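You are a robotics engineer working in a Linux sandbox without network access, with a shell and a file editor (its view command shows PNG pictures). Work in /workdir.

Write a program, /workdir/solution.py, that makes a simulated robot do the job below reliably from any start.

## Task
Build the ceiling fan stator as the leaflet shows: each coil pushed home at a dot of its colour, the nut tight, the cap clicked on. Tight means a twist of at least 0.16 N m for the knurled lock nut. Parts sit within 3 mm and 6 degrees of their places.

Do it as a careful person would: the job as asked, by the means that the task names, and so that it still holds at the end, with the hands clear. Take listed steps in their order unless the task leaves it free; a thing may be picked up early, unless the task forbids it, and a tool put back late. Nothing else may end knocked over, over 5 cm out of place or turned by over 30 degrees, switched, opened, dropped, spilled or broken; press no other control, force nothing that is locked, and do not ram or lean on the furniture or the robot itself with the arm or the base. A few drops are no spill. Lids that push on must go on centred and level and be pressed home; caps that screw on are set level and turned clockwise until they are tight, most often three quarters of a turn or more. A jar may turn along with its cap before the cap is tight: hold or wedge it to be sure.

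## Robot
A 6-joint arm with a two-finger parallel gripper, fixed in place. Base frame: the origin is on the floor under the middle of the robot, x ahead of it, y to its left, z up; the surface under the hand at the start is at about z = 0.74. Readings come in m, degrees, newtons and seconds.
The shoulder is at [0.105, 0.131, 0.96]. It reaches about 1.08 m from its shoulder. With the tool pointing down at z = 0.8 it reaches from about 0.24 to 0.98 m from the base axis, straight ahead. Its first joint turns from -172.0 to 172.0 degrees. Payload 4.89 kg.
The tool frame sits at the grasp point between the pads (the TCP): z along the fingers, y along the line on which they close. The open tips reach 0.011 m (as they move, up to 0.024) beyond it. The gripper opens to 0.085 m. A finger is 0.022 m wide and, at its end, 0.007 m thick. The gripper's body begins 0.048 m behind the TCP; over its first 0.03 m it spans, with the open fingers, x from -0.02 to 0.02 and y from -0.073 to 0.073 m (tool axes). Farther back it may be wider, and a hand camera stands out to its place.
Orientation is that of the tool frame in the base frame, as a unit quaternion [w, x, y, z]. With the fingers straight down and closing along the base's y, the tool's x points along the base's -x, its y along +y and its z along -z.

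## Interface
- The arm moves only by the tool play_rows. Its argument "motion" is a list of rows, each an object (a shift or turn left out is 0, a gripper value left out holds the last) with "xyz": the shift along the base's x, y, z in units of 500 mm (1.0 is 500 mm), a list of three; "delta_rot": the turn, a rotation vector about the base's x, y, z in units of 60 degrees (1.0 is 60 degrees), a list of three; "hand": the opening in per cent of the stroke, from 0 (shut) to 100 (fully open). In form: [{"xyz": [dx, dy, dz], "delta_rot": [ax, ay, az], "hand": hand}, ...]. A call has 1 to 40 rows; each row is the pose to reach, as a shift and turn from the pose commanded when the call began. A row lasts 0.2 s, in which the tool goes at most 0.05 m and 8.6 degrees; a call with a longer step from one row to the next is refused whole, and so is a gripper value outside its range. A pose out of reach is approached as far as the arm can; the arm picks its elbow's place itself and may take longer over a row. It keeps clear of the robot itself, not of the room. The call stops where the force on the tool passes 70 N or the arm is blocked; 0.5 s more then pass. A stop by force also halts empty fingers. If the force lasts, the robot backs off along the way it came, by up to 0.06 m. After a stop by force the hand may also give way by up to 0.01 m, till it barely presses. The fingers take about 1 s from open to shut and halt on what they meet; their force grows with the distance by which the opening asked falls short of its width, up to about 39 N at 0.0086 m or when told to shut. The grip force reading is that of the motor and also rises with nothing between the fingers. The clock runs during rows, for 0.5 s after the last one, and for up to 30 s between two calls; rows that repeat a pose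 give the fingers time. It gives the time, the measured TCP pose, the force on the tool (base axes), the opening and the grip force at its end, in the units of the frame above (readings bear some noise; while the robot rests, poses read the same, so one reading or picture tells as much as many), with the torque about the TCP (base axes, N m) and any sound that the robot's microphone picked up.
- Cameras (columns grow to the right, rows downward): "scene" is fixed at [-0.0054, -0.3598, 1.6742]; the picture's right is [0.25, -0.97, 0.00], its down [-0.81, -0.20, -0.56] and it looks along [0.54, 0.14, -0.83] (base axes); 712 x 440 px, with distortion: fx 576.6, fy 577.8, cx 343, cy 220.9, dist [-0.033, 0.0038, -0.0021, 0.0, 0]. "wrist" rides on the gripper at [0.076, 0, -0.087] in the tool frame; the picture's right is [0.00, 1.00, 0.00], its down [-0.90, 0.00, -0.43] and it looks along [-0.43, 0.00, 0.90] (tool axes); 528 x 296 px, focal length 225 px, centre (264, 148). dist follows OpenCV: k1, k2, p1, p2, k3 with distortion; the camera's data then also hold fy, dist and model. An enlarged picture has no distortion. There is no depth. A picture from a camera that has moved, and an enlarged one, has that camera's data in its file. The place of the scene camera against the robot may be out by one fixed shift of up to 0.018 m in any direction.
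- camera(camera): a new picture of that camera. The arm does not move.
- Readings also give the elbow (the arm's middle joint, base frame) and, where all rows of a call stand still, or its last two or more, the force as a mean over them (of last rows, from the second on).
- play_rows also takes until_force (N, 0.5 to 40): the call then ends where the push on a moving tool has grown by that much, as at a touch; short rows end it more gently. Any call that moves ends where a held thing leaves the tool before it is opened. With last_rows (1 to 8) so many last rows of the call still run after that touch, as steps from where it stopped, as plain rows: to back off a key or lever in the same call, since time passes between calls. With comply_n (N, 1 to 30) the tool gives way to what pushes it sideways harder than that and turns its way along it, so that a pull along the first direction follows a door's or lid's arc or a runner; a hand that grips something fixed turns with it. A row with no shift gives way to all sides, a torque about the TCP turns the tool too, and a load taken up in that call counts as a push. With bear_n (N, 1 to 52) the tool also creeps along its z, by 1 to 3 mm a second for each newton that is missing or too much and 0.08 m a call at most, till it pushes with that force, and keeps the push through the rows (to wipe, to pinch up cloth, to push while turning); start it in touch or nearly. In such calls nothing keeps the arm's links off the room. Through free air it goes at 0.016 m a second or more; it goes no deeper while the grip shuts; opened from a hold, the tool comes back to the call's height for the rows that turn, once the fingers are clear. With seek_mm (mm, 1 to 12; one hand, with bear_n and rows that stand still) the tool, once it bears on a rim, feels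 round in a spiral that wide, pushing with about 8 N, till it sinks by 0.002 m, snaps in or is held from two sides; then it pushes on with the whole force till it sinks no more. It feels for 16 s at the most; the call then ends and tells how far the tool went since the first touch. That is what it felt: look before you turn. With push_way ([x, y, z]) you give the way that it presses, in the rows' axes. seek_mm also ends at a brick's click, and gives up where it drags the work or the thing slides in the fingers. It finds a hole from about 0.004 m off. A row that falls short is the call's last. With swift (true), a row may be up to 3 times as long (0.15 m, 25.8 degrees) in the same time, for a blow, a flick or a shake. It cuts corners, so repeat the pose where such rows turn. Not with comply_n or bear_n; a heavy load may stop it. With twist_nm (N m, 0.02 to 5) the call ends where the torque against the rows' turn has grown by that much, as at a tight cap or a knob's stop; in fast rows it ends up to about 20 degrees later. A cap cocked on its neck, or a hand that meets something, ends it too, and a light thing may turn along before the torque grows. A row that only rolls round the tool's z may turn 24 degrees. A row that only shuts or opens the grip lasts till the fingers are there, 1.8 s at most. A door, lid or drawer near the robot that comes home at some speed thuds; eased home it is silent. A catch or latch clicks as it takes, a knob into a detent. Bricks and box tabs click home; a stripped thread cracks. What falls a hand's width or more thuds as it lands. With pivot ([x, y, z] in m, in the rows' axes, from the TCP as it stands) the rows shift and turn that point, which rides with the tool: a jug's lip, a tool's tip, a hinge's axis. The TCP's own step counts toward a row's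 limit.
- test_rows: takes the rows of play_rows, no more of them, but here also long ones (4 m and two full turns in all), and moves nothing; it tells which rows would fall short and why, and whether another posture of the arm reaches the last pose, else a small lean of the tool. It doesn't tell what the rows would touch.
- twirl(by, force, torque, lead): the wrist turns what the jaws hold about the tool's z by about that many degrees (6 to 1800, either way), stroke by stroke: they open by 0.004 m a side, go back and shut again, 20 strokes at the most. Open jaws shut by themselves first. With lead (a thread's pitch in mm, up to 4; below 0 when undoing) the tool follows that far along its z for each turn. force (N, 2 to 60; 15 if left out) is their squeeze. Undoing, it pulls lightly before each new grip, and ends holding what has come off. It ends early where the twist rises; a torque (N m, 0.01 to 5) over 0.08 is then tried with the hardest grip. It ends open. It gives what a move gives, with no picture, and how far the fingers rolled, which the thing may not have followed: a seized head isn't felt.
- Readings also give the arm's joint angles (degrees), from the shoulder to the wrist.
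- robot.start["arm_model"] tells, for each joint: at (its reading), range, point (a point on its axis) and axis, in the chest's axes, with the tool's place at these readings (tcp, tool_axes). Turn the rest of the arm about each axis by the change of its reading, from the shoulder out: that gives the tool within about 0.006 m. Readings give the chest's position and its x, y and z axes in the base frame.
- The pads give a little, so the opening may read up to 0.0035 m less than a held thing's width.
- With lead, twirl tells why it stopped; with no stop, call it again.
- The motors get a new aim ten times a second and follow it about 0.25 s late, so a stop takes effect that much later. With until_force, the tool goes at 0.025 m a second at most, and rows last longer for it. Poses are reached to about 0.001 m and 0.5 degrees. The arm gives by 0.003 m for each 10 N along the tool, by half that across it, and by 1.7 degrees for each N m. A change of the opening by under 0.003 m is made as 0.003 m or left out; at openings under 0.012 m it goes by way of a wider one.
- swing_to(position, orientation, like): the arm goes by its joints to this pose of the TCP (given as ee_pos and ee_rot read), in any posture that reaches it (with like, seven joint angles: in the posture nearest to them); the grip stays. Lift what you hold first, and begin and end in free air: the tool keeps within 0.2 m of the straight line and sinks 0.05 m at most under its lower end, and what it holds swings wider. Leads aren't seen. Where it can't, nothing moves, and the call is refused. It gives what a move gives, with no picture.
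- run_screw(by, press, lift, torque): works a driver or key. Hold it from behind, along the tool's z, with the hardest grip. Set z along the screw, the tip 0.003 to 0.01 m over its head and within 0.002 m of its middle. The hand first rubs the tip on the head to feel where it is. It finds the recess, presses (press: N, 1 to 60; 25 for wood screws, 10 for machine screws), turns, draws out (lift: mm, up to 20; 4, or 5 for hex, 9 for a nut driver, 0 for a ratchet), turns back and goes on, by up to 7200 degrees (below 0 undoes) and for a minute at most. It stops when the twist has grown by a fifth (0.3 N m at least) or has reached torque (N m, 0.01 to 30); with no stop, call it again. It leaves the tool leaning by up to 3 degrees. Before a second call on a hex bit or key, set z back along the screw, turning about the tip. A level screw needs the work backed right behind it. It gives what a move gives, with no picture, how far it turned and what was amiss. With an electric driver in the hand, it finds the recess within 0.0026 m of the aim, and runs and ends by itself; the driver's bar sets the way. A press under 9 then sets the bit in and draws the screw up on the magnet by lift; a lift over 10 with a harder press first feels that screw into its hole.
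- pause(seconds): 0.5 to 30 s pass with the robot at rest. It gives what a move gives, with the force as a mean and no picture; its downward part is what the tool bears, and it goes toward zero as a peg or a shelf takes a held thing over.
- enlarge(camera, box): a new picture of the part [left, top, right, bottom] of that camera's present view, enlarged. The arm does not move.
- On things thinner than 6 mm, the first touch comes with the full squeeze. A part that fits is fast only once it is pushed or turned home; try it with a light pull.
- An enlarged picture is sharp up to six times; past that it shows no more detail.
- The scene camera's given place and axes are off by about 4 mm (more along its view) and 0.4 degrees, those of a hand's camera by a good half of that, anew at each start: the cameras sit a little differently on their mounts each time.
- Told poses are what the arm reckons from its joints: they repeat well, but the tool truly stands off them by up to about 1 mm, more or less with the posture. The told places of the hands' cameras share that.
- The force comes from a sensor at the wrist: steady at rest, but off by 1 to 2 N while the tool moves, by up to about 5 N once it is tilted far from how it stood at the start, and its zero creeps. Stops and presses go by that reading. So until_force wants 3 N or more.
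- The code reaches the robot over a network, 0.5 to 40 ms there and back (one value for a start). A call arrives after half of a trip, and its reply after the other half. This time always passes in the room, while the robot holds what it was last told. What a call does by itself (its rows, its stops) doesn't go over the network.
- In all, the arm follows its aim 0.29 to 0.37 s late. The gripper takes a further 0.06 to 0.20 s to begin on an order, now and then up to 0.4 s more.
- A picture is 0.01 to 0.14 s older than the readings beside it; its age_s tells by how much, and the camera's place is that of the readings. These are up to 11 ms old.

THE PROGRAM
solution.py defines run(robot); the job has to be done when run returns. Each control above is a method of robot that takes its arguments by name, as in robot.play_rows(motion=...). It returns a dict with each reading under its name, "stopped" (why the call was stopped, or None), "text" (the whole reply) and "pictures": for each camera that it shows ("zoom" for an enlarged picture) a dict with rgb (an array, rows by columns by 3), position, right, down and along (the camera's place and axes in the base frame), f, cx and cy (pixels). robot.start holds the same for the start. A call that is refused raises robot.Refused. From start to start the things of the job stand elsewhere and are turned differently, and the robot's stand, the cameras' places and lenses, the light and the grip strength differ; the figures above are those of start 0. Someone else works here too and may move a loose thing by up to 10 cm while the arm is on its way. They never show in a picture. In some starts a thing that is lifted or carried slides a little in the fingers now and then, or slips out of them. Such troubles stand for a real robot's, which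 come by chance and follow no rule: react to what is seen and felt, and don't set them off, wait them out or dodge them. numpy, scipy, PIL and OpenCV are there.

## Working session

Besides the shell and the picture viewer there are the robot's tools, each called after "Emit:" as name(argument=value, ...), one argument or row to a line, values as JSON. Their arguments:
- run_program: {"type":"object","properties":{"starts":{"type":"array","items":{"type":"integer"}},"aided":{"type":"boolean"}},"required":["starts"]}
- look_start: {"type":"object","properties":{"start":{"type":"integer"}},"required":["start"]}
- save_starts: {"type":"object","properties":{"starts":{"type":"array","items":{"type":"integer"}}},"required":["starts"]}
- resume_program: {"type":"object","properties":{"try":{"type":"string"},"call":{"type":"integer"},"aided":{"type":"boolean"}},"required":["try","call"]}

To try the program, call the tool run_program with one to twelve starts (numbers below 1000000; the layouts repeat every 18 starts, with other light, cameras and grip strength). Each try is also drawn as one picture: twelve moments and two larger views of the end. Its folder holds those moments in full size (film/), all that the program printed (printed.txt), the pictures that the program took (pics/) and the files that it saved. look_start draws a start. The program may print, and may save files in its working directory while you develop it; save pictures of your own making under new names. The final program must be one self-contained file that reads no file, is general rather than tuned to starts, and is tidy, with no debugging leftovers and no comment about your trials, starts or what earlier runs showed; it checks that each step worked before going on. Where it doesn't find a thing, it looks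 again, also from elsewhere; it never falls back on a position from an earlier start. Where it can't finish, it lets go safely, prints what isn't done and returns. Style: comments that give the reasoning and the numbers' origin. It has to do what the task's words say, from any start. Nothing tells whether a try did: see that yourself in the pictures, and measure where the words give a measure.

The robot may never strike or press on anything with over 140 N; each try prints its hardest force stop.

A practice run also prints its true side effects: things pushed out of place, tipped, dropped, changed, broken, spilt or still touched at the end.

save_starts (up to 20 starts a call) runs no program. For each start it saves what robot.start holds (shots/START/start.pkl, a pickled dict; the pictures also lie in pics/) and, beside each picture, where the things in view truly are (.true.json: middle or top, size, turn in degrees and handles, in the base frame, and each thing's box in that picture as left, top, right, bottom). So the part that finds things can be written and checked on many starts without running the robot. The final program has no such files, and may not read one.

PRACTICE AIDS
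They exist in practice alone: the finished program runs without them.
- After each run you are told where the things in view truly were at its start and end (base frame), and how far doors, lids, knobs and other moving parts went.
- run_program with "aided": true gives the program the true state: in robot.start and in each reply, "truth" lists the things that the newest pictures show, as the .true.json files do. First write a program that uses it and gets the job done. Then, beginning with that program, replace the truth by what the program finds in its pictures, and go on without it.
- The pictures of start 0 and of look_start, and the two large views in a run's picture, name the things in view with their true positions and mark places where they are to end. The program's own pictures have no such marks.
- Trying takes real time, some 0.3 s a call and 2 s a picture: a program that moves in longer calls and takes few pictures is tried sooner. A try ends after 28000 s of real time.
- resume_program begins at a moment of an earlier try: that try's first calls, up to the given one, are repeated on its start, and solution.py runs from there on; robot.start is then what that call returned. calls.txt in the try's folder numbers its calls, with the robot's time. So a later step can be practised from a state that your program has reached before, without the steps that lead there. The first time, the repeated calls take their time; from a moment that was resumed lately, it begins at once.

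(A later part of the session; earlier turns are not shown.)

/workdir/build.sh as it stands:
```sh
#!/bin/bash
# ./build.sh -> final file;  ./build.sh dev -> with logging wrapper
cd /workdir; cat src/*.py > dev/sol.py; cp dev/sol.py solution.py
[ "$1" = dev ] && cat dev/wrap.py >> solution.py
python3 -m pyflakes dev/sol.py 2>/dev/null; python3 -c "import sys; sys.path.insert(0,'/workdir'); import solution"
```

```bash
cd /workdir && cat src/80_build.py src/90_run.py dev/wrap.py
```

```text
# ---------------------------------------------------------------- the assembly
# Heights over the core. A part's seat is where its underside ends: the spacer stands on the cup's
# 3 mm floor, and the cap's bore takes the shaft's last 13 mm.
SEATS = {CUP: 0.0, SPACER: 0.003, BEARING: 0.023, WASHER: 0.034, NUT: 0.036, CAP: 0.056}
THREAD_TOP = 0.055
# Openings at which the finger tips pass the 15 mm shaft and still land on the part.
STRADDLE = {CUP: 0.021, SPACER: 0.019, BEARING: 0.024, WASHER: 0.021, NUT: 0.024}
NUT_START = 0.043       # the nut slips over the thread's top and catches it here
TIGHT = 0.24            # N m: the 0.16 asked for, and room for the sensor's drift
# Sideways and upward shifts for a coil that misses its tooth; the tooth's tip takes it in from 1.2 mm.
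COIL_SEARCH = 0.0014 * np.array([(0, 0), (0, 1), (0, -1), (1, 0), (-1, 0), (1, 1), (-1, -1), (1, -1), (-1, 1),
                                 (0, 2), (0, -2)])


class Builder:
    """Takes the parts from the bench and mounts them."""

    def __init__(self, robot):
        self.robot = robot
        self.arm = Arm(robot)
        self.eyes = Eyes(robot, self.arm)
        self.bench = self.core = None
        self.grasp = None        # of the part in the hand
        self.first_sight = None  # that part's pose in the hand, as seen right after gripping
        self.failed_grasps = []
        self.coil_shift = np.zeros(2)

    def get_bearings(self):
        self.core, phase = measure_stator(self.arm, self.eyes, *spot_stator(self.robot, self.arm, self.eyes))
        self.bench = Bench(self.arm, self.eyes, measure_board(self.arm, self.eyes, self.core, phase), phase)
        self.bench.survey(KINDS)

    def renew_bearings(self):
        """The board lies loose on the table and may have been shifted."""
        bench = self.bench
        self.core, bench.phase = measure_stator(self.arm, self.eyes, self.core, bench.phase, self.core[2])
        bench.board = measure_board(self.arm, self.eyes, self.core, bench.phase)
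        self.coil_shift = np.zeros(2)

    # ------------------------------------------------------------ taking and setting down
    def see_load(self):
        """How much lower than expected the held part shows between the fingers."""
        kind, tool = self.grasp.kind, self.arm.pose
        pose = tool * self.grasp.in_hand
        view = self.eyes.view(pose.p, 3.0, self.bench.board, [Part(kind, pose, 1.0, False)])
        drops = np.arange(-0.005, 0.018, 0.0002)
        evidence = match(kind, [view], pose.p - drops[:, None] * UP, np.tile(pose.R, (len(drops), 1, 1)), 1.0)[0]
        return drops[evidence.sum(1).argmax()]

    def pick(self, part, grasp):
        arm = self.arm
        above = backed_off(grasp.pose, APPROACH)
        self.bench.travel(above, grip=grasp.opening)
        if arm.feel(grasp.pose, 5, step=0.005) and np.linalg.norm(arm.pose.p - grasp.pose.p) > 0.001:
            self.failed_grasps.append(grasp.pose)
            arm.go(above)
            raise Trouble("a finger met something on its way down")
        # The pads give, so the opening reads up to 3.5 mm less than the width.
        if not -0.0035 < arm.set_grip(0) - grasp.width < 0.0015:
            self.failed_grasps.append(grasp.pose)
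            arm.set_grip(max(grasp.opening, arm.opening + 0.004))
            arm.go(above)
            raise Trouble("the fingers did not close on the " + part.kind.name)
        self.bench.take_away(part)
        self.grasp, arm.load_width = grasp, arm.opening
        if grasp.final and not grasp.kind.is_round:
            self.first_sight = self.see_load()
        arm.go(above, step=0.02)

    def allow_for_slide(self):
        """A coil may slide down in the fingers on its way. Comparing with the picture taken when they
        closed cancels the fit's bias; what is under 1.5 mm is noise, and the tooth takes it in."""
        now = self.see_load()
        if now - self.first_sight > 0.0015:
            self.grasp.in_hand = self.grasp.in_hand.shifted((0, 0, now - self.first_sight))
            self.first_sight = now

    def set_down(self):
        """Put the held part on a free spot of the board."""
        arm, bench, grasp = self.arm, self.bench, self.grasp
        pose = plan_set_down(grasp, bench.obstacles(), arm.aim.p)
        if pose is None:
            raise Trouble("no free spot on the board")
        bench.travel(pose.shifted(UP * 0.015), load=grasp)
        arm.feel(pose.shifted(-UP * 0.003), 3.5, step=0.002)
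        placed = Part(grasp.kind, arm.pose * grasp.in_hand, 1.0, True)
        self.let_go(0.012)
        bench.parts.append(placed)
        arm.go(backed_off(arm.aim, APPROACH), step=0.02)

    def let_go(self, by):
        self.arm.set_grip(self.grasp.width + by)
        self.grasp = None

    def fetch(self, kind):
        """Take a part of this kind upright from above, standing it up first if need be."""
        for _ in range(5):
            part = self.bench.locate(kind)
            if part is None:
                raise Stuck("no loose " + kind.name + " is to be seen")
            plan = plan_grasp(part, self.bench.obstacles(without=part), self.failed_grasps)
            if plan is None:
                part.quality = LIKELY - 0.01   # others of its kind come first now
                raise Trouble("the hand cannot get at the " + kind.name)
            self.pick(part, plan[1])
            if self.grasp.final:
                return
            self.set_down()
        raise Trouble("the " + kind.name + " will not stand")

    def free_hand(self):
        """Set down what is held and rise; if a part has dropped, look where it has gone."""
        arm = self.arm
        if self.grasp and arm.load_width:
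            self.set_down()
        dropped, self.grasp, where = self.grasp, None, arm.pose.p
        arm.go(arm.aim.shifted(UP * max(0.0, TABLE_Z + CORE_HEIGHT + 0.12 - where[2])), step=0.02)
        if dropped:
            self.bench.scan(np.r_[where[:2], self.bench.board.top + 0.01], [dropped.kind])

    # ------------------------------------------------------------ coils
    def at_tooth(self, number):
        """Tool orientation at a tooth: the camera outside, unless the last joint cannot get there."""
        tooth = self.bench.tooth(number, 0.08)
        R = tool_down(heading_of(tooth.R[:, 0]))
        return R if abs(self.arm.kinematics.roll_of(Pose(tooth.p, R))) < ROLL_LIMIT - 3 else turn(UP, 180) @ R

    def mount_coil(self, number):
        """Slide a coil two thirds onto its tooth; any farther, the fingers would jam between its
        neighbours. Then push it home."""
        arm, bench, R = self.arm, self.bench, self.at_tooth(number)
        self.fetch(COILS[DOT_COLOURS[number]])

        def holding_at(radius, shift):
            place = bench.tooth(number, radius).p + R[:, 1] * shift[0] + UP * shift[1]
            return Pose(place - R @ self.grasp.in_hand.p, R)

        bench.travel(holding_at(0.105, self.coil_shift), load=self.grasp)
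        for attempt, shift in enumerate(self.coil_shift + COIL_SEARCH):
            if attempt < 2:
                self.allow_for_slide()
            arm.go(holding_at(0.0885, shift), step=0.02)
            # The hole's chamfer takes up to 8 N to pull the arm into line.
            if not arm.feel(holding_at(0.081, shift), 9, step=0.001):
                arm.feel(holding_at(0.0715, shift), 9, step=0.002)
            if bench.board.from_shaft(arm.pose.to_world(self.grasp.in_hand.p)) < 0.0735:
                break
            arm.go(holding_at(0.0885, shift), step=0.01)
        else:
            arm.go(holding_at(0.105, shift), step=0.01)
            raise Misfit("the coil does not go onto its tooth")
        self.coil_shift = (self.coil_shift + shift) / 2
        self.let_go(0.004)
        # Leaving upward, the fingers cannot drag a neighbour off its seat.
        arm.go(arm.aim.shifted(UP * 0.026), step=0.013)
        if not self.push_home(number):
            raise Trouble("the coil did not stay on its tooth")

    def push_home(self, number):
        """Push on the coil's outer flange with the fingers astride the tooth, which is 12 mm wide.
        The coil slides freely, and the whole board would from about 25 N on, so the push is gentle.
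        Returns whether there was a coil."""
        arm, bench, R = self.arm, self.bench, self.at_tooth(number)

        def pushing_at(radius):
            # Half the coil and half a finger lie between the coil's middle and the TCP.
            return Pose(bench.tooth(number, radius + 0.022).p + R[:, 1] * self.coil_shift[0] + UP * 0.018, R)

        ready, over = pushing_at(0.078), pushing_at(0.078).shifted(UP * 0.026)
        if np.linalg.norm(arm.aim.p - over.p) > 0.08 or np.linalg.norm(turn_between(arm.aim.R, R)) > 45:
            bench.travel(over, grip=0.016)
        arm.follow(arm.line(arm.aim, over, 0.02) + arm.line(over, ready, 0.013), grip=0.016)
        for force in (4, 8, 12):
            met = arm.feel(pushing_at(COIL_HOME - 0.004), force, creep=0.006)
            short = bench.board.from_shaft(arm.pose.p) - 0.022 - COIL_HOME
            if short < 0.0015:
                break
            arm.go(arm.aim.shifted(ready.p - pushing_at(0.074).p), step=0.004)
        arm.follow(arm.line(arm.aim, ready, 0.01) + arm.line(ready, over, 0.013))
        if short >= 0.0015:
            raise Stuck(f"a coil stays {1000 * short:.1f} mm off its seat")
        return met

    def reseat_coils(self):
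        """Nothing but friction holds a coil, and mounting its neighbours may have shifted it."""
        for number in range(12):
            if not self.push_home(number):
                self.mount_coil(number)

    # ------------------------------------------------------------ parts on the shaft
    def on_axis(self, height):
        """The tool over the shaft with its TCP this far over the core, the last joint mid-range."""
        return self.arm.kinematics.with_roll(self.core + UP * height, -UP, 0.0)

    def thread_on(self, kind, goal, force):
        """Bring a part over the shaft and lower it till its underside is at `goal` or it meets
        `force`. If it lands on the shaft's top or on the thread's shoulder, it feels its way in."""
        arm, bench = self.arm, self.bench
        self.fetch(kind)
        foot = self.grasp.in_hand.p + (0, 0, kind.half[2])

        def holding_at(height):
            axis = self.on_axis(height)
            return axis.shifted(-axis.R @ foot)

        def height():
            return arm.pose.to_world(foot)[2] - self.core[2]

        over = holding_at(SHAFT_HEIGHT + 0.013)   # clear of the shaft even if the part slides down in the fingers
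        beside = over.shifted(unit((arm.aim.p - self.core) * (1, 1, 0)) * (STATOR_RADIUS + 0.045))
        bench.travel(beside.shifted(-UP * 0.06), load=self.grasp)
        arm.follow(arm.line(arm.aim, beside, 0.02) + arm.line(beside, over, 0.03))
        rim = (THREAD_TOP if kind is not CAP else SHAFT_HEIGHT - 0.004) - 0.003
        for _ in range(3):
            if not arm.feel(holding_at(goal - force / 3000), force) or height() < rim:
                return
            arm.go(holding_at(height() + 0.001), step=0.002)
            arm.bear(force, 1.0, seek_mm=3)
            if height() < rim:
                arm.feel(arm.aim.shifted(UP * (goal - height() - 0.002)), 5)
                return
            if kind is BEARING and height() < THREAD_TOP + 0.001:
                return   # its press fit begins here
        arm.go(over, step=0.01)
        arm.go(beside, step=0.03)
        raise Misfit("the " + kind.name + " does not go onto the shaft")

    def press(self, top, forces, opening):
        """Press down with the finger tips, astride the shaft unless they are shut, with one force
        after the other till the tips get down to `top`. Returns how far they stay over it, and
        whether something clicked."""
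        arm, tips = self.arm, tip_reach(opening)
        clear = self.on_axis(SHAFT_HEIGHT + 0.012 + tips)
        arm.go(clear, step=0.02)
        arm.set_grip(opening)
        arm.feel(self.on_axis(top + tips - 0.003), 4, step=0.004)
        clicked = False
        for force in forces:
            arm.bear(force, 3.0)
            clicked |= arm.heard("snap", "click")
            left = arm.pose.p[2] - tips - self.core[2] - top
            if left < 0.001:
                break
        arm.go(clear.shifted(UP * 0.015), step=0.02)
        return left, clicked

    def mount_ring(self, kind):
        """Cup, spacer, bearing or washer. Only the bearing is a press fit, and it may take more than
        the 23 N at which a part slides in the fingers, so the tips finish the job."""
        self.thread_on(kind, SEATS[kind], 18 if kind is BEARING else 8)
        self.let_go(0.005)
        top = SEATS[SPACER] if kind is CUP else SEATS[kind] + 2 * kind.half[2]
        left, _ = self.press(top, (30, 50, 50) if kind is BEARING else (10, 25, 45), STRADDLE[kind])
        if abs(left) > 0.002:
            raise Stuck(f"the {kind.name} stays {1000 * left:.1f} mm off its seat")

    def holds_twist(self):
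        """Grip the nut and turn it a little; tight, it answers with the full twist."""
        arm = self.arm
        arm.go(self.on_axis(SEATS[NUT] + 0.003 + tip_reach(2 * NUT.half[0])), grip=0.046, step=0.01)
        idle = arm.reading["wrist_torque"][2]
        arm.set_grip(0)
        for _ in range(12):
            arm.play([Pose(arm.aim.p, turn(-UP, 1.0) @ arm.aim.R)] * 2)
            twist = arm.reading["wrist_torque"][2] - idle
            if twist > TIGHT - 0.03:
                break
        arm.set_grip(0.046)
        return twist > TIGHT - 0.03

    def mount_nut(self):
        arm = self.arm
        self.thread_on(NUT, SEATS[NUT], 6)
        self.let_go(0.008)
        arm.go(self.on_axis(NUT_START + 0.003 + tip_reach(2 * NUT.half[0])), step=0.004)
        # The nut has 7 mm of thread to run down, which takes some six turns.
        for _ in range(5):
            reply = arm.take(self.robot.twirl(by=1200, force=15, torque=TIGHT, lead=1.5))
            arm.grip = arm.opening
            if reply["stopped"]:
                arm.go(self.on_axis(SHAFT_HEIGHT + 0.035), step=0.02)
                if self.holds_twist():
                    break
        else:
            raise Stuck("the nut does not get tight")
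        left, _ = self.press(SEATS[NUT] + 2 * NUT.half[2], (6,), STRADDLE[NUT])
        if abs(left) > 0.002:
            raise Stuck(f"the nut is tight {1000 * left:.1f} mm off its seat")

    def mount_cap(self):
        """The cap comes to rest 1.4 mm over its seat and snaps on from there."""
        self.thread_on(CAP, SEATS[CAP], 8)
        clicked = self.arm.heard("snap", "click")
        self.let_go(0.008)
        left, snapped = self.press(SEATS[CAP] + 2 * CAP.half[2] - 0.002 * (not clicked), (30, 50), opening=0)
        if not (clicked or snapped):
            raise Stuck("the cap did not click")

    # ------------------------------------------------------------ the whole job
    def steps(self):
        """The leaflet's steps as (name, method, arguments...)."""
        steps = [("finding the stator", self.get_bearings)]
        for colour in ("red", "yellow", "blue"):
            steps += [(f"{colour} coil on tooth {n + 1}", self.mount_coil, n) for n in range(12) if DOT_COLOURS[n] == colour]
        steps.append(("pushing all coils home", self.reseat_coils))
        steps += [(kind.name, self.mount_ring, kind) for kind in (CUP, SPACER, BEARING, WASHER)]
        return steps + [("nut", self.mount_nut), ("cap", self.mount_cap)]

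    def persist(self, step, *args):
        """Run a step, starting it afresh after each trouble."""
        trouble = None
        for _ in range(10):
            try:
                if trouble:
                    self.free_hand()
                if isinstance(trouble, Misfit):
                    self.renew_bearings()
                return step(*args)
            except (Trouble, self.robot.Refused) as error:
                trouble = error
                print("Trying again:", trouble)
        raise Stuck(trouble)

    def clear_off(self):
        """Leave the hand empty, open and well above the work."""
        for _ in range(3):
            try:
                self.free_hand()
                self.arm.go(self.arm.aim.shifted(UP * 0.08), grip=OPEN)
                return
            except (Trouble, self.robot.Refused) as error:
                print("While clearing off:", error)


def run(robot):
    builder = Builder(robot)
    steps = builder.steps()
    try:
        while steps:
            builder.persist(*steps[0][1:])
            steps.pop(0)
        print("The stator is built.")
    except Stuck as reason:
        print(f"Gave up: {reason}. Not done: " + ", ".join(step[0] for step in steps))
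    builder.clear_off()


# ======================= development wrapper (not part of the final file)
import pickle, time, traceback
_run = run
_SKIP = ('clock','ee_pos','ee_rot','force','wrist_torque','opening','grip_force','joint angles','elbow','chest position','chest axes',"joints allow a turn about the tool's z of",'truth','mean force')
_LOG = []; _REC = []; _S = {'truth': [], 'n': 0, 'clock': 0}
def _l(*a):
    _LOG.append(' '.join(str(x) for x in a))
def _r(x, n=1, k=1000): return np.round(np.asarray(x) * k, n).tolist()
class _Robot:
    def __init__(s, r): s.r = r; s.start = r.start; s.Refused = r.Refused
    def __getattr__(s, name):
        f = getattr(s.r, name)
        def call(**kw):
            _S['n'] += 1
            try: r = f(**kw)
            except s.Refused as e: _l('#%d' % _S['n'], name, 'REFUSED', e); raise
            _S['clock'] = r.get('clock', _S['clock'])
            if name in ('camera', 'enlarge'):
                _S['truth'] = r.get('truth', []); _l('#%d' % _S['n'], name)
                _REC.append(('pic', _S['n'], list(r['pictures'].values())[0], _S['truth']))
            else:
                o = {k: v for k, v in kw.items() if k != 'motion'}
                _l('#%d' % _S['n'], r['clock'], name[:5], len(kw.get('motion', ())), o or '', r['ee_pos'], r['force'], r['wrist_torque'][2], r['opening'], r['grip_force'], [l[:110] for l in r['text'].split('\n') if l.split(':')[0] not in _SKIP] or '')
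            return r
        return call
def _hook(owner, name, after):
    f = getattr(owner, name) if not isinstance(owner, dict) else owner[name]
    def g(*a, **k):
        t = time.process_time(); r = f(*a, **k); after(r, time.process_time() - t, *a); return r
    if isinstance(owner, dict): owner[name] = g
    else: setattr(owner, name, g)
def _near(p):
    T = [t for t in _S['truth'] if np.linalg.norm(np.array(t['centre']) - p) < .02 and 'core' not in t['name']]
    return [(t['name'], _r(p - np.array(t['centre'])), t['yaw'], t['tilt']) for t in T[:1]]
def _part(p): return p and '%s %s tilt %.0f yaw %.0f q %.2f rest %d' % (p.kind.name, _r(p.pose.p, 3, 1), np.degrees(np.arccos(min(1, abs(p.pose.R[2, 2])))), heading_of(p.pose.R[:, 0]), p.quality, p.resting)
def _ex(r, t, b, guess):
    _l('* examine', _part(guess), '->', _part(r), r and _near(r.pose.p), '%.1fs' % t); _REC.append(('examine', _S['n'], guess.kind.name, guess.pose.p, r and (r.pose.p, r.pose.R, r.quality, r.resting), b.cloud.astype(np.float32)[np.linalg.norm(b.cloud - guess.pose.p, axis=1) < .3]))
def _sv(r, t, b, kinds):
    _l('* survey %.1fs cloud' % t, len(b.cloud), 'board', _r(b.board.low), _r(b.board.high)); [_l('   ', _part(p)) for p in sorted(b.parts, key=lambda p: (p.kind.name, -p.quality))]
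    _REC.append(('survey', _S['n'], b.cloud.astype(np.float32), b.board.core, b.phase, b.eyes.mount, heading_of(b.board.frame.R[:, 0]), b.board.low, b.board.high, b.eyes.wood))
def _sl(r, t, b):
    P = b.arm.pose; T = [t for t in _S['truth'] if np.linalg.norm(np.array(t['centre']) - P.to_world(b.grasp.in_hand.p)) < .02 and 'core' not in t['name']]
    _l('* load', b.grasp.kind.name, _r(r), [(_r(P.to_local(t['centre']) - b.grasp.in_hand.p), t['tilt']) for t in T[:1]])
    _REC.append(('load', _S['n'], b.grasp.kind.name, (P.p, P.R), (b.grasp.in_hand.p, b.grasp.in_hand.R), (b.grasp.in_hand.p + UP * r, b.grasp.in_hand.R)))
_pick = Builder.pick
def _pk(b, part, g):
    ob = b.bench.obstacles(without=part)
    _l('* pick', part.kind.name, 'final', g.final, 'tilt %.0f' % np.degrees(np.arcsin(-g.pose.R[2, 0])), 'w', _r(g.width), 'open', _r(g.opening), 'gap', _r(ob.approach_gap(g.pose, g.opening)), 'then %.0f' % g.set_down_tilt(), 'roll %.0f' % b.arm.kinematics.roll_of(g.pose))
    return _pick(b, part, g)
Builder.pick = _pk
_hook(Bench, 'examine', _ex); _hook(Bench, 'survey', _sv); _hook(Builder, 'see_load', _sl)
_hook(Builder, 'press', lambda r, t, *a: _l('* press', _r(r[0]), r[1]))
_hook(Builder, 'holds_twist', lambda r, t, *a: _l('* twist', r))
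_hook(Builder, 'mount_coil', lambda r, t, b, n: _l('* MOUNTED', n, _r(b.coil_shift)))
_hook(globals(), 'plan_set_down', lambda r, t, *a: _l('* set_down', r and _r(r.p, 3, 1), '%.1fs' % t))
_hook(globals(), 'measure_stator', lambda r, t, a, e, *x: _l('* stator', _r(r[0]), round(r[1], 2), _r(e.mount, 2)))
_letgo = Builder.let_go
def _lg(b, by):
    if b.grasp.kind.is_round and hasattr(b.robot, 'camera'): _l('* let go', b.grasp.kind.name, _r(b.arm.pose.to_world(b.grasp.in_hand.p) - b.core - UP * b.grasp.kind.half[2]))
    return _letgo(b, by)
Builder.let_go = _lg
_print = print
def print(*a): _print(_S['n'], *[str(x)[:90] for x in a]); _l('* PRINT', *a)
def run(robot):
    try: _run(_Robot(robot))
    except BaseException: _l(traceback.format_exc()); _print(traceback.format_exc()[-600:])
    finally:
        try:
            P = robot.camera(camera='scene'); T = P.get('truth', []); sv = [r for r in _REC if r[0] == 'survey'][0]
            _l('* END', [(t['name'][:3], round(1000 * float(np.linalg.norm((np.array(t['centre']) - sv[3])[:2])), 1), round(1000 * float(t['centre'][2] - sv[3][2]), 1), t['tilt']) for t in T])
        except BaseException: pass
        open('log.txt', 'w').write('\n'.join(_LOG) + '\n'); pickle.dump(_REC, open('rec.pkl', 'wb'))
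```

```bash
cd /workdir && ./build.sh dev && tail -3 solution.py | cut -c1-150
```

```text
            _l('* END', [(t['name'][:3], round(1000 * float(np.linalg.norm((np.array(t['centre']) - sv[3])[:2])), 1), round(1000 * float(t['centre'][2
        except BaseException: pass
        open('log.txt', 'w').write('\n'.join(_LOG) + '\n'); pickle.dump(_REC, open('rec.pkl', 'wb'))
```

Emit:
run_program(
  starts=[0,3,5,6,7,9,10,11,12,13,15,16],
  aided=true,
)

```text
start 0: the program ran to its end; ended at 1588 s after 863 calls; force stops 0; side effects: none; picture: runs/017_start0/film.png
truly, at the start (base frame, m): red coil middle [0.767, -0.279, 0.766], turned 87.0 degrees; red coil middle [0.817, -0.235, 0.766], turned 82.0 degrees; yellow coil middle [0.793, -0.101, 0.766], turned -75.0 degrees; yellow coil middle [0.694, -0.182, 0.766], turned 48.0 degrees; blue coil middle [0.732, 0.03, 0.751], turned 118.0 degrees; blue coil middle [0.789, -0.03, 0.751], turned -121.0 degrees; red coil middle [0.672, -0.078, 0.766], turned -135.0 degrees; red coil middle [0.739, -0.163, 0.766], turned -113.0 degrees; yellow coil middle [0.664, -0.139, 0.766], turned 78.0 degrees; yellow coil middle [0.714, -0.12, 0.766], turned -45.0 degrees; blue coil middle [0.878, -0.182, 0.766], turned 7.0 degrees; blue coil middle [0.598, -0.052, 0.76], turned 87.0 degrees; joint cup middle [0.421, -0.57, 0.757], turned 126.0 degrees; shaft spacer middle [0.548, -0.433, 0.762], turned -78.0 degrees; shaft bearing middle [0.525, -0.504, 0.757], turned -135.0 degrees; fibre washer middle [0.392, -0.484, 0.763], turned -135.0 degrees
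truly, at the end (base frame, m): red coil middle [0.636, -0.27, 0.809], turned 45.0 degrees; red coil middle [0.552, -0.353, 0.809], turned -135.0 degrees; yellow coil middle [0.609, -0.369, 0.809], turned 105.0 degrees; yellow coil middle [0.579, -0.254, 0.809], turned -75.0 degrees; blue coil middle [0.651, -0.297, 0.809], turned 15.0 degrees; blue coil middle [0.651, -0.327, 0.809], turned 165.0 degrees; red coil middle [0.578, -0.368, 0.809], turned -105.0 degrees; red coil middle [0.609, -0.255, 0.809], turned -105.0 degrees; yellow coil middle [0.552, -0.27, 0.809], turned 135.0 degrees; yellow coil middle [0.635, -0.354, 0.809], turned 135.0 degrees; blue coil middle [0.537, -0.296, 0.809], turned -15.0 degrees; blue coil middle [0.537, -0.327, 0.809], turned 15.0 degrees; joint cup middle [0.593, -0.312, 0.821], turned 173.0 degrees; shaft spacer middle [0.594, -0.312, 0.829], turned -47.0 degrees; shaft bearing middle [0.594, -0.312, 0.844], turned -118.0 degrees; knurled lock nut middle [0.594, -0.312, 0.858], turned -116.0 degrees
227 Trying again: the part slipped out of the fingers
586 Trying again: the coil does not go onto its tooth
860 The stator is built.

start 3: the program ran to its end; ended at 1259 s after 638 calls; force stops 0; side effects: none; picture: runs/017_start3/film.png
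truly, at the start (base frame, m): red coil middle [0.891, -0.279, 0.766], turned 166.0 degrees; red coil middle [0.908, -0.226, 0.766], turned 172.0 degrees; yellow coil middle [0.949, -0.14, 0.766], turned -65.0 degrees; yellow coil middle [0.839, -0.236, 0.766], turned 74.0 degrees; blue coil middle [0.782, -0.013, 0.754], turned 50.0 degrees; blue coil middle [0.919, -0.078, 0.766], turned -152.0 degrees; red coil middle [0.813, -0.078, 0.766], turned -135.0 degrees; red coil middle [0.898, -0.163, 0.766], turned -135.0 degrees; yellow coil middle [0.826, -0.181, 0.766], turned 160.0 degrees; yellow coil middle [0.856, -0.12, 0.766], turned -45.0 degrees; blue coil middle [1.013, -0.158, 0.766], turned 90.0 degrees; blue coil middle [0.739, -0.104, 0.766], turned -70.0 degrees; joint cup middle [0.678, -0.486, 0.757], turned -62.0 degrees; shaft spacer middle [0.676, -0.399, 0.762], turned 38.0 degrees; shaft bearing middle [0.597, -0.379, 0.757], turned -51.0 degrees; fibre washer middle [0.534, -0.484, 0.763], turned -135.0 degrees
truly, at the end (base frame, m): red coil middle [0.777, -0.27, 0.809], turned 45.0 degrees; red coil middle [0.752, -0.255, 0.809], turned 75.0 degrees; yellow coil middle [0.777, -0.354, 0.809], turned -45.0 degrees; yellow coil middle [0.721, -0.254, 0.809], turned 105.0 degrees; blue coil middle [0.793, -0.297, 0.809], turned 15.0 degrees; blue coil middle [0.678, -0.326, 0.809], turned -165.0 degrees; red coil middle [0.719, -0.368, 0.809], turned -105.0 degrees; red coil middle [0.694, -0.353, 0.809], turned -135.0 degrees; yellow coil middle [0.694, -0.269, 0.809], turned 135.0 degrees; yellow coil middle [0.75, -0.369, 0.809], turned 105.0 degrees; blue coil middle [0.792, -0.328, 0.809], turned -15.0 degrees; blue coil middle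 [0.679, -0.296, 0.809], turned -15.0 degrees; joint cup middle [0.735, -0.312, 0.821], turned -52.0 degrees; shaft spacer middle [0.735, -0.311, 0.829], turned -58.0 degrees; shaft bearing middle [0.736, -0.312, 0.844], turned -41.0 degrees; knurled lock nut middle [0.735, -0.312, 0.859], turned -66.0 degrees
635 The stator is built.

start 5: the program ran to its end; ended at 843 s after 524 calls; force stops 0; side effects: none; picture: runs/017_start5/film.png
truly, at the start (base frame, m): red coil middle [0.844, -0.375, 0.766], turned 113.0 degrees; red coil middle [0.925, -0.346, 0.766], turned 23.0 degrees; yellow coil middle [0.902, -0.23, 0.766], turned -135.0 degrees; yellow coil middle [0.812, -0.327, 0.766], turned -149.0 degrees; blue coil middle [0.776, -0.125, 0.766], turned -14.0 degrees; blue coil middle [0.884, -0.174, 0.766], turned 172.0 degrees; red coil middle [0.687, -0.153, 0.751], turned -95.0 degrees; red coil middle [0.863, -0.269, 0.766], turned -135.0 degrees; yellow coil middle [0.727, -0.266, 0.766], turned 32.0 degrees; yellow coil middle [0.82, -0.226, 0.766], turned -45.0 degrees; blue coil middle [1.0, -0.25, 0.751], turned -179.0 degrees; blue coil middle [0.69, -0.218, 0.766], turned -159.0 degrees; joint cup middle [0.578, -0.562, 0.757], turned 179.0 degrees; shaft spacer middle [0.505, -0.653, 0.762], turned -171.0 degrees; shaft bearing middle [0.554, -0.447, 0.757], turned -82.0 degrees; fibre washer middle [0.499, -0.59, 0.763], turned -135.0 degrees
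truly, at the end (base frame, m): red coil middle [0.742, -0.376, 0.809], turned -135.0 degrees; red coil middle [0.658, -0.46, 0.809], turned -135.0 degrees; yellow coil middle [0.741, -0.46, 0.809], turned 135.0 degrees; yellow coil middle [0.685, -0.36, 0.809], turned 105.0 degrees; blue coil middle [0.643, -0.433, 0.809], turned 15.0 degrees; blue coil middle [0.757, -0.433, 0.809], turned 165.0 degrees; red coil middle [0.684, -0.474, 0.809], turned -105.0 degrees; red coil middle [0.716, -0.36, 0.809], turned 74.0 degrees; yellow coil middle [0.658, -0.374, 0.809], turned -45.0 degrees; yellow coil middle [0.715, -0.474, 0.809], turned 105.0 degrees; blue coil middle [1.0, -0.25, 0.751], turned -179.0 degrees; blue coil middle [0.642, -0.401, 0.809], turned 165.0 degrees; joint cup middle [0.578, -0.562, 0.757], turned 179.0 degrees; shaft spacer middle [0.505, -0.653, 0.762], turned -171.0 degrees; shaft bearing middle [0.554, -0.447, 0.757], turned -82.0 degrees; fibre washer middle [0.499, -0.59, 0.763], turned -135.0 degrees
413 Trying again: a finger met something on its way down
425 Trying again: a finger met something on its way down
437 Trying again: a finger met something on its way down
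449 Trying again: a finger met something on its way down
461 Trying again: a finger met something on its way down
473 Trying again: a finger met something on its way down
485 Trying again: a finger met something on its way down
497 Trying again: a finger met something on its way down
509 Trying again: a finger met something on its way down
521 Trying again: a finger met something on its way down
521 Gave up: a finger met something on its way down. Not done: blue coil on tooth 12, pushing

start 6: the program ran to its end; ended at 932 s after 642 calls; force stops 0; side effects: none; picture: runs/017_start6/film.png
truly, at the start (base frame, m): red coil middle [0.96, -0.206, 0.766], turned 128.0 degrees; red coil middle [0.976, -0.17, 0.766], turned -45.0 degrees; yellow coil middle [0.989, -0.098, 0.766], turned 84.0 degrees; yellow coil middle [0.888, -0.191, 0.766], turned -8.0 degrees; blue coil middle [0.841, 0.063, 0.754], turned 100.0 degrees; blue coil middle [0.999, -0.026, 0.751], turned -166.0 degrees; red coil middle [0.786, 0.013, 0.754], turned -59.0 degrees; red coil middle [0.933, -0.127, 0.766], turned -135.0 degrees; yellow coil middle [0.852, -0.124, 0.766], turned -45.0 degrees; yellow coil middle [0.891, -0.085, 0.766], turned -45.0 degrees; blue coil middle [1.015, -0.131, 0.766], turned -45.0 degrees; blue coil middle [0.718, -0.051, 0.751], turned -122.0 degrees; joint cup middle [0.737, -0.424, 0.757], turned 161.0 degrees; shaft spacer middle [0.595, -0.309, 0.762], turned -126.0 degrees; shaft bearing middle [0.665, -0.341, 0.757], turned 148.0 degrees; fibre washer middle [0.569, -0.449, 0.763], turned -135.0 degrees
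truly, at the end (base frame, m): red coil middle [0.813, -0.234, 0.809], turned 45.0 degrees; red coil middle [0.728, -0.317, 0.809], turned 45.0 degrees; yellow coil middle [0.812, -0.318, 0.809], turned 135.0 degrees; yellow coil middle [0.756, -0.218, 0.809], turned -77.0 degrees; blue coil middle [0.841, 0.063, 0.754], turned 100.0 degrees; blue coil middle [0.999, -0.026, 0.751], turned -166.0 degrees; red coil middle [0.755, -0.333, 0.809], turned 75.0 degrees; red coil middle [0.787, -0.218, 0.809], turned 75.0 degrees; yellow coil middle [0.729, -0.233, 0.809], turned -45.0 degrees; yellow coil middle [0.786, -0.334, 0.809], turned 105.0 degrees; blue coil middle [0.714, -0.26, 0.809], turned -15.0 degrees; blue coil middle [0.751, -0.136, 0.766], turned 139.0 degrees; joint cup middle [0.737, -0.424, 0.757], turned 161.0 degrees; shaft spacer middle [0.595, -0.309, 0.762], turned -126.0 degrees; shaft bearing middle [0.665, -0.341, 0.757], turned 148.0 degrees; fibre washer middle [0.569, -0.449, 0.763], turned -135.0 degrees
639 Gave up: no loose blue coil is to be seen. Not done: blue coil on tooth 6, blue coil on to

start 7: the program ran to its end; ended at 754 s after 514 calls; force stops 0; side effects: none; picture: runs/017_start7/film.png
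truly, at the start (base frame, m): red coil middle [0.889, -0.306, 0.766], turned -112.0 degrees; red coil middle [0.905, -0.241, 0.766], turned -45.0 degrees; yellow coil middle [0.961, -0.134, 0.751], turned -47.0 degrees; yellow coil middle [0.789, -0.243, 0.766], turned -45.0 degrees; blue coil middle [0.854, -0.069, 0.766], turned 121.0 degrees; blue coil middle [0.859, -0.117, 0.766], turned -45.0 degrees; red coil middle [0.776, -0.145, 0.766], turned -132.0 degrees; red coil middle [0.863, -0.198, 0.766], turned -135.0 degrees; yellow coil middle [0.781, -0.195, 0.766], turned -45.0 degrees; yellow coil middle [0.82, -0.156, 0.766], turned -45.0 degrees; blue coil middle [0.95, -0.257, 0.766], turned -95.0 degrees; blue coil middle [0.706, -0.13, 0.766], turned -140.0 degrees; joint cup middle [0.665, -0.48, 0.757], turned -130.0 degrees; shaft spacer middle [0.609, -0.518, 0.762], turned -111.0 degrees; shaft bearing middle [0.588, -0.439, 0.757], turned 161.0 degrees; fibre washer middle [0.498, -0.52, 0.763], turned -135.0 degrees
truly, at the end (base frame, m): red coil middle [0.742, -0.305, 0.809], turned -135.0 degrees; red coil middle [0.684, -0.404, 0.809], turned 75.0 degrees; yellow coil middle [0.741, -0.389, 0.809], turned -45.0 degrees; yellow coil middle [0.685, -0.289, 0.809], turned -75.0 degrees; blue coil middle [0.854, -0.069, 0.766], turned 121.0 degrees; blue coil middle [0.859, -0.117, 0.766], turned -45.0 degrees; red coil middle [0.716, -0.289, 0.809], turned 75.0 degrees; red coil middle [0.657, -0.388, 0.809], turned -135.0 degrees; yellow coil middle [0.658, -0.305, 0.809], turned -45.0 degrees; yellow coil middle [0.715, -0.404, 0.809], turned 105.0 degrees; blue coil middle [0.95, -0.257, 0.766], turned -95.0 degrees; blue coil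 middle [0.706, -0.13, 0.766], turned -140.0 degrees; joint cup middle [0.665, -0.48, 0.757], turned -130.0 degrees; shaft spacer middle [0.609, -0.518, 0.762], turned -111.0 degrees; shaft bearing middle [0.588, -0.439, 0.757], turned 161.0 degrees; fibre washer middle [0.498, -0.52, 0.763], turned -135.0 degrees
511 Gave up: no loose blue coil is to be seen. Not done: blue coil on tooth 5, blue coil on to

start 9: the program ran to its end; ended at 1274 s after 674 calls; force stops 0; side effects: none; picture: runs/017_start9/film.png
truly, at the start (base frame, m): red coil middle [0.834, -0.202, 0.766], turned 119.0 degrees; red coil middle [0.898, -0.167, 0.766], turned 53.0 degrees; yellow coil middle [0.875, -0.055, 0.766], turned -81.0 degrees; yellow coil middle [0.781, -0.157, 0.766], turned 59.0 degrees; blue coil middle [0.753, 0.104, 0.754], turned 59.0 degrees; blue coil middle [0.791, 0.0, 0.766], turned -159.0 degrees; red coil middle [0.693, 0.045, 0.754], turned -1.0 degrees; red coil middle [0.827, -0.092, 0.766], turned -135.0 degrees; yellow coil middle [0.729, -0.06, 0.766], turned 102.0 degrees; yellow coil middle [0.785, -0.049, 0.766], turned -45.0 degrees; blue coil middle [0.938, -0.121, 0.766], turned 42.0 degrees; blue coil middle [0.657, 0.022, 0.754], turned 44.0 degrees; joint cup middle [0.515, -0.508, 0.757], turned -72.0 degrees; shaft spacer middle [0.605, -0.363, 0.762], turned 78.0 degrees; shaft bearing middle [0.597, -0.447, 0.757], turned 168.0 degrees; fibre washer middle [0.463, -0.414, 0.763], turned -135.0 degrees
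truly, at the end (base frame, m): red coil middle [0.707, -0.199, 0.809], turned 45.0 degrees; red coil middle [0.623, -0.282, 0.809], turned 45.0 degrees; yellow coil middle [0.706, -0.283, 0.809], turned -45.0 degrees; yellow coil middle [0.65, -0.184, 0.809], turned -75.0 degrees; blue coil middle [0.722, -0.226, 0.809], turned 15.0 degrees; blue coil middle [0.608, -0.225, 0.809], turned 165.0 degrees; red coil middle [0.649, -0.298, 0.809], turned 75.0 degrees; red coil middle [0.681, -0.184, 0.809], turned 75.0 degrees; yellow coil middle [0.624, -0.198, 0.809], turned 135.0 degrees; yellow coil middle [0.68, -0.298, 0.809], turned 105.0 degrees; blue coil middle [0.608, -0.256, 0.809], turned -165.0 degrees; blue coil middle [0.722, -0.257, 0.809], turned -15.0 degrees; joint cup middle [0.665, -0.241, 0.821], turned -16.0 degrees; shaft spacer middle [0.665, -0.24, 0.829], turned 123.0 degrees; shaft bearing middle [0.665, -0.241, 0.844], turned -179.0 degrees; knurled lock nut middle [0.665, -0.241, 0.858], turned -106.0 degrees
671 The stator is built.

start 10: the program ran to its end; ended at 411 s after 287 calls; force stops 0; side effects: none; picture: runs/017_start10/film.png
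truly, at the start (base frame, m): red coil middle [0.824, -0.163, 0.766], turned -59.0 degrees; red coil middle [0.87, -0.134, 0.766], turned -45.0 degrees; yellow coil middle [0.88, -0.076, 0.766], turned -9.0 degrees; yellow coil middle [0.788, -0.131, 0.766], turned -135.0 degrees; blue coil middle [0.732, 0.105, 0.751], turned -123.0 degrees; blue coil middle [0.824, -0.011, 0.766], turned -45.0 degrees; red coil middle [0.709, 0.06, 0.754], turned 86.0 degrees; red coil middle [0.827, -0.092, 0.766], turned -135.0 degrees; yellow coil middle [0.746, -0.088, 0.766], turned -45.0 degrees; yellow coil middle [0.785, -0.049, 0.766], turned -45.0 degrees; blue coil middle [0.951, -0.1, 0.766], turned -126.0 degrees; blue coil middle [0.706, -0.001, 0.766], turned -143.0 degrees; joint cup middle [0.561, -0.46, 0.757], turned -166.0 degrees; shaft spacer middle [0.616, -0.375, 0.762], turned 36.0 degrees; shaft bearing middle [0.544, -0.305, 0.757], turned -59.0 degrees; fibre washer middle [0.463, -0.414, 0.763], turned -135.0 degrees
truly, at the end (base frame, m): red coil middle [0.707, -0.199, 0.809], turned -136.0 degrees; red coil middle [0.623, -0.282, 0.809], turned 45.0 degrees; yellow coil middle [0.88, -0.076, 0.766], turned -9.0 degrees; yellow coil middle [0.788, -0.131, 0.766], turned -135.0 degrees; blue coil middle [0.732, 0.105, 0.751], turned -123.0 degrees; blue coil middle [0.824, -0.011, 0.766], turned -45.0 degrees; red coil middle [0.709, 0.06, 0.754], turned 86.0 degrees; red coil middle [0.68, -0.183, 0.809], turned 75.0 degrees; yellow coil middle [0.746, -0.088, 0.766], turned -45.0 degrees; yellow coil middle [0.785, -0.05, 0.766], turned -45.0 degrees; blue coil middle [0.951, -0.1, 0.766], turned -126.0 degrees; blue coil middle [0.706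, -0.001, 0.766], turned -143.0 degrees; joint cup middle [0.561, -0.46, 0.757], turned -166.0 degrees; shaft spacer middle [0.616, -0.375, 0.762], turned 36.0 degrees; shaft bearing middle [0.544, -0.305, 0.757], turned -59.0 degrees; fibre washer middle [0.463, -0.414, 0.763], turned -135.0 degrees
284 Gave up: no loose red coil is to be seen. Not done: red coil on tooth 8, yellow coil on to

start 11: the program ran to its end; ended at 951 s after 587 calls; force stops 0; side effects: none; picture: runs/017_start11/film.png
truly, at the start (base frame, m): red coil middle [0.921, -0.293, 0.766], turned 38.0 degrees; red coil middle [0.976, -0.241, 0.766], turned -45.0 degrees; yellow coil middle [1.037, -0.14, 0.751], turned 147.0 degrees; yellow coil middle [0.894, -0.237, 0.766], turned -135.0 degrees; blue coil middle [0.84, -0.013, 0.754], turned -166.0 degrees; blue coil middle [0.917, -0.148, 0.766], turned -27.0 degrees; red coil middle [0.845, -0.13, 0.766], turned -1.0 degrees; red coil middle [0.933, -0.198, 0.766], turned -135.0 degrees; yellow coil middle [0.822, -0.222, 0.766], turned 6.0 degrees; yellow coil middle [0.877, -0.176, 0.766], turned -60.0 degrees; blue coil middle [1.063, -0.169, 0.751], turned 131.0 degrees; blue coil middle [0.752, -0.105, 0.754], turned -79.0 degrees; joint cup middle [0.682, -0.542, 0.757], turned -64.0 degrees; shaft spacer middle [0.503, -0.511, 0.762], turned -151.0 degrees; shaft bearing middle [0.713, -0.454, 0.757], turned 85.0 degrees; fibre washer middle [0.569, -0.52, 0.763], turned -135.0 degrees
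truly, at the end (base frame, m): red coil middle [0.813, -0.305, 0.809], turned 45.0 degrees; red coil middle [0.728, -0.389, 0.809], turned 45.0 degrees; yellow coil middle [0.812, -0.389, 0.809], turned -45.0 degrees; yellow coil middle [0.729, -0.304, 0.809], turned 135.0 degrees; blue coil middle [0.828, -0.362, 0.809], turned -15.0 degrees; blue coil middle [0.713, -0.331, 0.809], turned -15.0 degrees; red coil middle [0.787, -0.289, 0.809], turned -105.0 degrees; red coil middle [0.755, -0.404, 0.809], turned 75.0 degrees; yellow coil middle [0.756, -0.289, 0.809], turned 105.0 degrees; yellow coil middle [0.786, -0.404, 0.809], turned 105.0 degrees; blue coil middle [1.065, -0.17, 0.751], turned 132.0 degrees; blue coil middle [0.714, -0.362, 0.809], turned -165.0 degrees; joint cup middle [0.682, -0.543, 0.757], turned -64.0 degrees; shaft spacer middle [0.503, -0.511, 0.762], turned -151.0 degrees; shaft bearing middle [0.713, -0.454, 0.757], turned 85.0 degrees; fibre washer middle [0.569, -0.52, 0.763], turned -135.0 degrees
97 Trying again: the fingers did not close on the red coil
191 Trying again: the part slipped out of the fingers
521 Trying again: the hand cannot get at the blue coil
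528 Trying again: the hand cannot get at the blue coil
535 Trying again: the hand cannot get at the blue coil
542 Trying again: the hand cannot get at the blue coil
549 Trying again: the hand cannot get at the blue coil
556 Trying again: the hand cannot get at the blue coil
563 Trying again: the hand cannot get at the blue coil
570 Trying again: the hand cannot get at the blue coil
577 Trying again: the hand cannot get at the blue coil
584 Trying again: the hand cannot get at the blue coil
584 Gave up: the hand cannot get at the blue coil. Not done: blue coil on tooth 12, pushing al

start 12: the program ran to its end; ended at 1010 s after 599 calls; force stops 0; side effects: none; picture: runs/017_start12/film.png
truly, at the start (base frame, m): red coil middle [0.865, -0.232, 0.766], turned -89.0 degrees; red coil middle [0.922, -0.19, 0.766], turned -142.0 degrees; yellow coil middle [0.885, -0.08, 0.766], turned -10.0 degrees; yellow coil middle [0.824, -0.166, 0.766], turned -135.0 degrees; blue coil middle [0.765, -0.001, 0.766], turned -122.0 degrees; blue coil middle [0.844, -0.054, 0.766], turned -136.0 degrees; red coil middle [0.778, -0.042, 0.766], turned -135.0 degrees; red coil middle [0.863, -0.127, 0.766], turned -135.0 degrees; yellow coil middle [0.781, -0.124, 0.766], turned -45.0 degrees; yellow coil middle [0.82, -0.085, 0.766], turned -45.0 degrees; blue coil middle [0.944, -0.131, 0.766], turned -45.0 degrees; blue coil middle [0.694, 0.005, 0.751], turned -124.0 degrees; joint cup middle [0.643, -0.393, 0.757], turned -55.0 degrees; shaft spacer middle [0.551, -0.47, 0.762], turned -120.0 degrees; shaft bearing middle [0.528, -0.528, 0.757], turned -149.0 degrees; fibre washer middle [0.499, -0.449, 0.763], turned -135.0 degrees
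truly, at the end (base frame, m): red coil middle [0.742, -0.234, 0.809], turned -135.0 degrees; red coil middle [0.658, -0.317, 0.809], turned -135.0 degrees; yellow coil middle [0.741, -0.318, 0.809], turned -45.0 degrees; yellow coil middle [0.685, -0.219, 0.809], turned 105.0 degrees; blue coil middle [0.643, -0.291, 0.809], turned -165.0 degrees; blue coil middle [0.643, -0.26, 0.809], turned 165.0 degrees; red coil middle [0.684, -0.333, 0.809], turned 75.0 degrees; red coil middle [0.716, -0.219, 0.809], turned 75.0 degrees; yellow coil middle [0.659, -0.234, 0.809], turned -45.0 degrees; yellow coil middle [0.715, -0.333, 0.809], turned 105.0 degrees; blue coil middle [0.757, -0.292, 0.809], turned 165.0 degrees; blue coil middle [0.757, -0.26, 0.809], turned -165.0 degrees; joint cup middle [0.7, -0.275, 0.821], turned -13.0 degrees; shaft spacer middle [0.7, -0.275, 0.829], turned -118.0 degrees; shaft bearing middle [0.528, -0.528, 0.757], turned -148.0 degrees; fibre washer middle [0.499, -0.449, 0.763], turned -135.0 degrees
151 Trying again: the part slipped out of the fingers
439 Trying again: the part slipped out of the fingers
596 Gave up: the spacer stays -2.4 mm off its seat. Not done: spacer, bearing, washer, nut, ca

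start 13: the program ran to its end; ended at 1315 s after 680 calls; force stops 0; side effects: none; picture: runs/017_start13/film.png
truly, at the start (base frame, m): red coil middle [0.797, -0.237, 0.766], turned 84.0 degrees; red coil middle [0.836, -0.19, 0.766], turned 56.0 degrees; yellow coil middle [0.831, -0.089, 0.766], turned -135.0 degrees; yellow coil middle [0.707, -0.176, 0.766], turned 6.0 degrees; blue coil middle [0.744, 0.02, 0.766], turned 35.0 degrees; blue coil middle [0.804, 0.032, 0.751], turned 128.0 degrees; red coil middle [0.643, -0.002, 0.754], turned -138.0 degrees; red coil middle [0.792, -0.127, 0.766], turned -135.0 degrees; yellow coil middle [0.694, -0.13, 0.766], turned 52.0 degrees; yellow coil middle [0.763, -0.072, 0.766], turned 99.0 degrees; blue coil middle [0.873, -0.051, 0.751], turned 40.0 degrees; blue coil middle [0.612, -0.082, 0.766], turned 168.0 degrees; joint cup middle [0.592, -0.439, 0.757], turned -66.0 degrees; shaft spacer middle [0.481, -0.365, 0.762], turned -25.0 degrees; shaft bearing middle [0.495, -0.308, 0.757], turned 160.0 degrees; fibre washer middle [0.428, -0.449, 0.763], turned -135.0 degrees
truly, at the end (base frame, m): red coil middle [0.671, -0.234, 0.809], turned 45.0 degrees; red coil middle [0.588, -0.318, 0.809], turned 45.0 degrees; yellow coil middle [0.671, -0.318, 0.809], turned 135.0 degrees; yellow coil middle [0.588, -0.234, 0.809], turned 135.0 degrees; blue coil middle [0.573, -0.291, 0.809], turned 15.0 degrees; blue coil middle [0.687, -0.261, 0.809], turned -165.0 degrees; red coil middle [0.614, -0.333, 0.809], turned 75.0 degrees; red coil middle [0.646, -0.219, 0.809], turned 75.0 degrees; yellow coil middle [0.615, -0.219, 0.809], turned -75.0 degrees; yellow coil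 middle [0.644, -0.333, 0.809], turned -75.0 degrees; blue coil middle [0.687, -0.292, 0.809], turned -15.0 degrees; blue coil middle [0.573, -0.26, 0.809], turned 165.0 degrees; joint cup middle [0.63, -0.276, 0.821], turned -59.0 degrees; shaft spacer middle [0.63, -0.276, 0.829], turned -4.0 degrees; shaft bearing middle [0.63, -0.276, 0.844], turned 136.0 degrees; knurled lock nut middle [0.63, -0.276, 0.858], turned -112.0 degrees
677 The stator is built.

start 15: the program ran to its end; ended at 421 s after 298 calls; force stops 0; side effects: none; picture: runs/017_start15/film.png
truly, at the start (base frame, m): red coil middle [0.911, -0.276, 0.766], turned -34.0 degrees; red coil middle [0.944, -0.234, 0.766], turned 118.0 degrees; yellow coil middle [0.955, -0.125, 0.766], turned 126.0 degrees; yellow coil middle [0.859, -0.202, 0.766], turned -135.0 degrees; blue coil middle [0.848, 0.003, 0.766], turned 179.0 degrees; blue coil middle [0.931, -0.07, 0.766], turned -78.0 degrees; red coil middle [0.735, -0.03, 0.751], turned -124.0 degrees; red coil middle [0.899, -0.176, 0.766], turned 136.0 degrees; yellow coil middle [0.798, -0.161, 0.766], turned 138.0 degrees; yellow coil middle [0.885, -0.101, 0.766], turned 141.0 degrees; blue coil middle [0.996, -0.183, 0.766], turned 121.0 degrees; blue coil middle [0.706, -0.086, 0.754], turned -72.0 degrees; joint cup middle [0.631, -0.463, 0.757], turned 40.0 degrees; shaft spacer middle [0.485, -0.472, 0.762], turned 119.0 degrees; shaft bearing middle [0.592, -0.39, 0.757], turned 56.0 degrees; fibre washer middle [0.534, -0.484, 0.763], turned -135.0 degrees
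truly, at the end (base frame, m): red coil middle [0.778, -0.27, 0.809], turned -135.0 degrees; red coil middle [0.944, -0.234, 0.766], turned 118.0 degrees; yellow coil middle [0.955, -0.125, 0.766], turned 126.0 degrees; yellow coil middle [0.859, -0.202, 0.766], turned -135.0 degrees; blue coil middle [0.848, 0.003, 0.766], turned 179.0 degrees; blue coil middle [0.931, -0.07, 0.766], turned -78.0 degrees; red coil middle [0.735, -0.03, 0.751], turned -124.0 degrees; red coil middle [0.751, -0.254, 0.809], turned 75.0 degrees; yellow coil middle [0.798, -0.161, 0.766], turned 138.0 degrees; yellow coil middle [0.885, -0.101, 0.766], turned 141.0 degrees; blue coil middle [0.996, -0.183, 0.766], turned 121.0 degrees; blue coil middle [0.706, -0.086, 0.754], turned -72.0 degrees; joint cup middle [0.631, -0.463, 0.757], turned 40.0 degrees; shaft spacer middle [0.485, -0.472, 0.762], turned 119.0 degrees; shaft bearing middle [0.592, -0.39, 0.757], turned 56.0 degrees; fibre washer middle [0.534, -0.484, 0.763], turned -135.0 degrees
295 Gave up: no loose red coil is to be seen. Not done: red coil on tooth 7, red coil on tooth

start 16: the program ran to its end; ended at 909 s after 509 calls; force stops 0; side effects: cf spacer is still touched; picture: runs/017_start16/film.png
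truly, at the start (base frame, m): red coil middle [0.826, -0.2, 0.766], turned 36.0 degrees; red coil middle [0.879, -0.176, 0.766], turned -97.0 degrees; yellow coil middle [0.905, -0.048, 0.766], turned 1.0 degrees; yellow coil middle [0.772, -0.132, 0.766], turned -78.0 degrees; blue coil middle [0.738, 0.097, 0.754], turned -87.0 degrees; blue coil middle [0.846, 0.001, 0.766], turned -89.0 degrees; red coil middle [0.709, 0.03, 0.766], turned 9.0 degrees; red coil middle [0.844, -0.091, 0.766], turned -168.0 degrees; yellow coil middle [0.727, -0.105, 0.766], turned 28.0 degrees; yellow coil middle [0.785, -0.05, 0.766], turned -45.0 degrees; blue coil middle [0.919, -0.132, 0.766], turned -3.0 degrees; blue coil middle [0.675, -0.033, 0.766], turned 114.0 degrees; joint cup middle [0.522, -0.358, 0.757], turned 79.0 degrees; shaft spacer middle [0.452, -0.497, 0.751], turned 134.0 degrees; shaft bearing middle [0.366, -0.388, 0.755], turned 17.0 degrees; fibre washer middle [0.463, -0.414, 0.763], turned -135.0 degrees
truly, at the end (base frame, m): red coil middle [0.706, -0.199, 0.809], turned -135.0 degrees; red coil middle [0.68, -0.184, 0.809], turned -105.0 degrees; yellow coil middle [0.706, -0.283, 0.809], turned -45.0 degrees; yellow coil middle [0.623, -0.199, 0.809], turned -45.0 degrees; blue coil middle [0.722, -0.226, 0.809], turned 15.0 degrees; blue coil middle [0.721, -0.256, 0.809], turned 165.0 degrees; red coil middle [0.649, -0.298, 0.809], turned 75.0 degrees; red coil middle [0.623, -0.282, 0.809], turned 45.0 degrees; yellow coil middle [0.65, -0.184, 0.809], turned -75.0 degrees; yellow coil middle [0.679, -0.298, 0.809], turned 105.0 degrees; blue coil middle [0.608, -0.256, 0.809], turned 15.0 degrees; blue coil middle [0.608, -0.225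, 0.809], turned 165.0 degrees; joint cup middle [0.665, -0.241, 0.821], turned 91.0 degrees; shaft spacer middle [0.465, -0.483, 0.78], turned 135.0 degrees; shaft bearing middle [0.366, -0.389, 0.754], turned 19.0 degrees; fibre washer middle [0.463, -0.414, 0.763], turned -135.0 degrees
508 Trying again: no free spot on the board
508 Trying again: no free spot on the board
508 Trying again: no free spot on the board
508 Trying again: no free spot on the board
508 Trying again: no free spot on the board
508 Trying again: no free spot on the board
508 Trying again: no free spot on the board
508 Trying again: no free spot on the board
508 Trying again: no free spot on the board
508 Trying again: no free spot on the board
508 Gave up: no free spot on the board. Not done: spacer, bearing, washer, nut, cap
508 While clearing off: no free spot on the board
508 While clearing off: no free spot on the board
508 While clearing off: no free spot on the board
```

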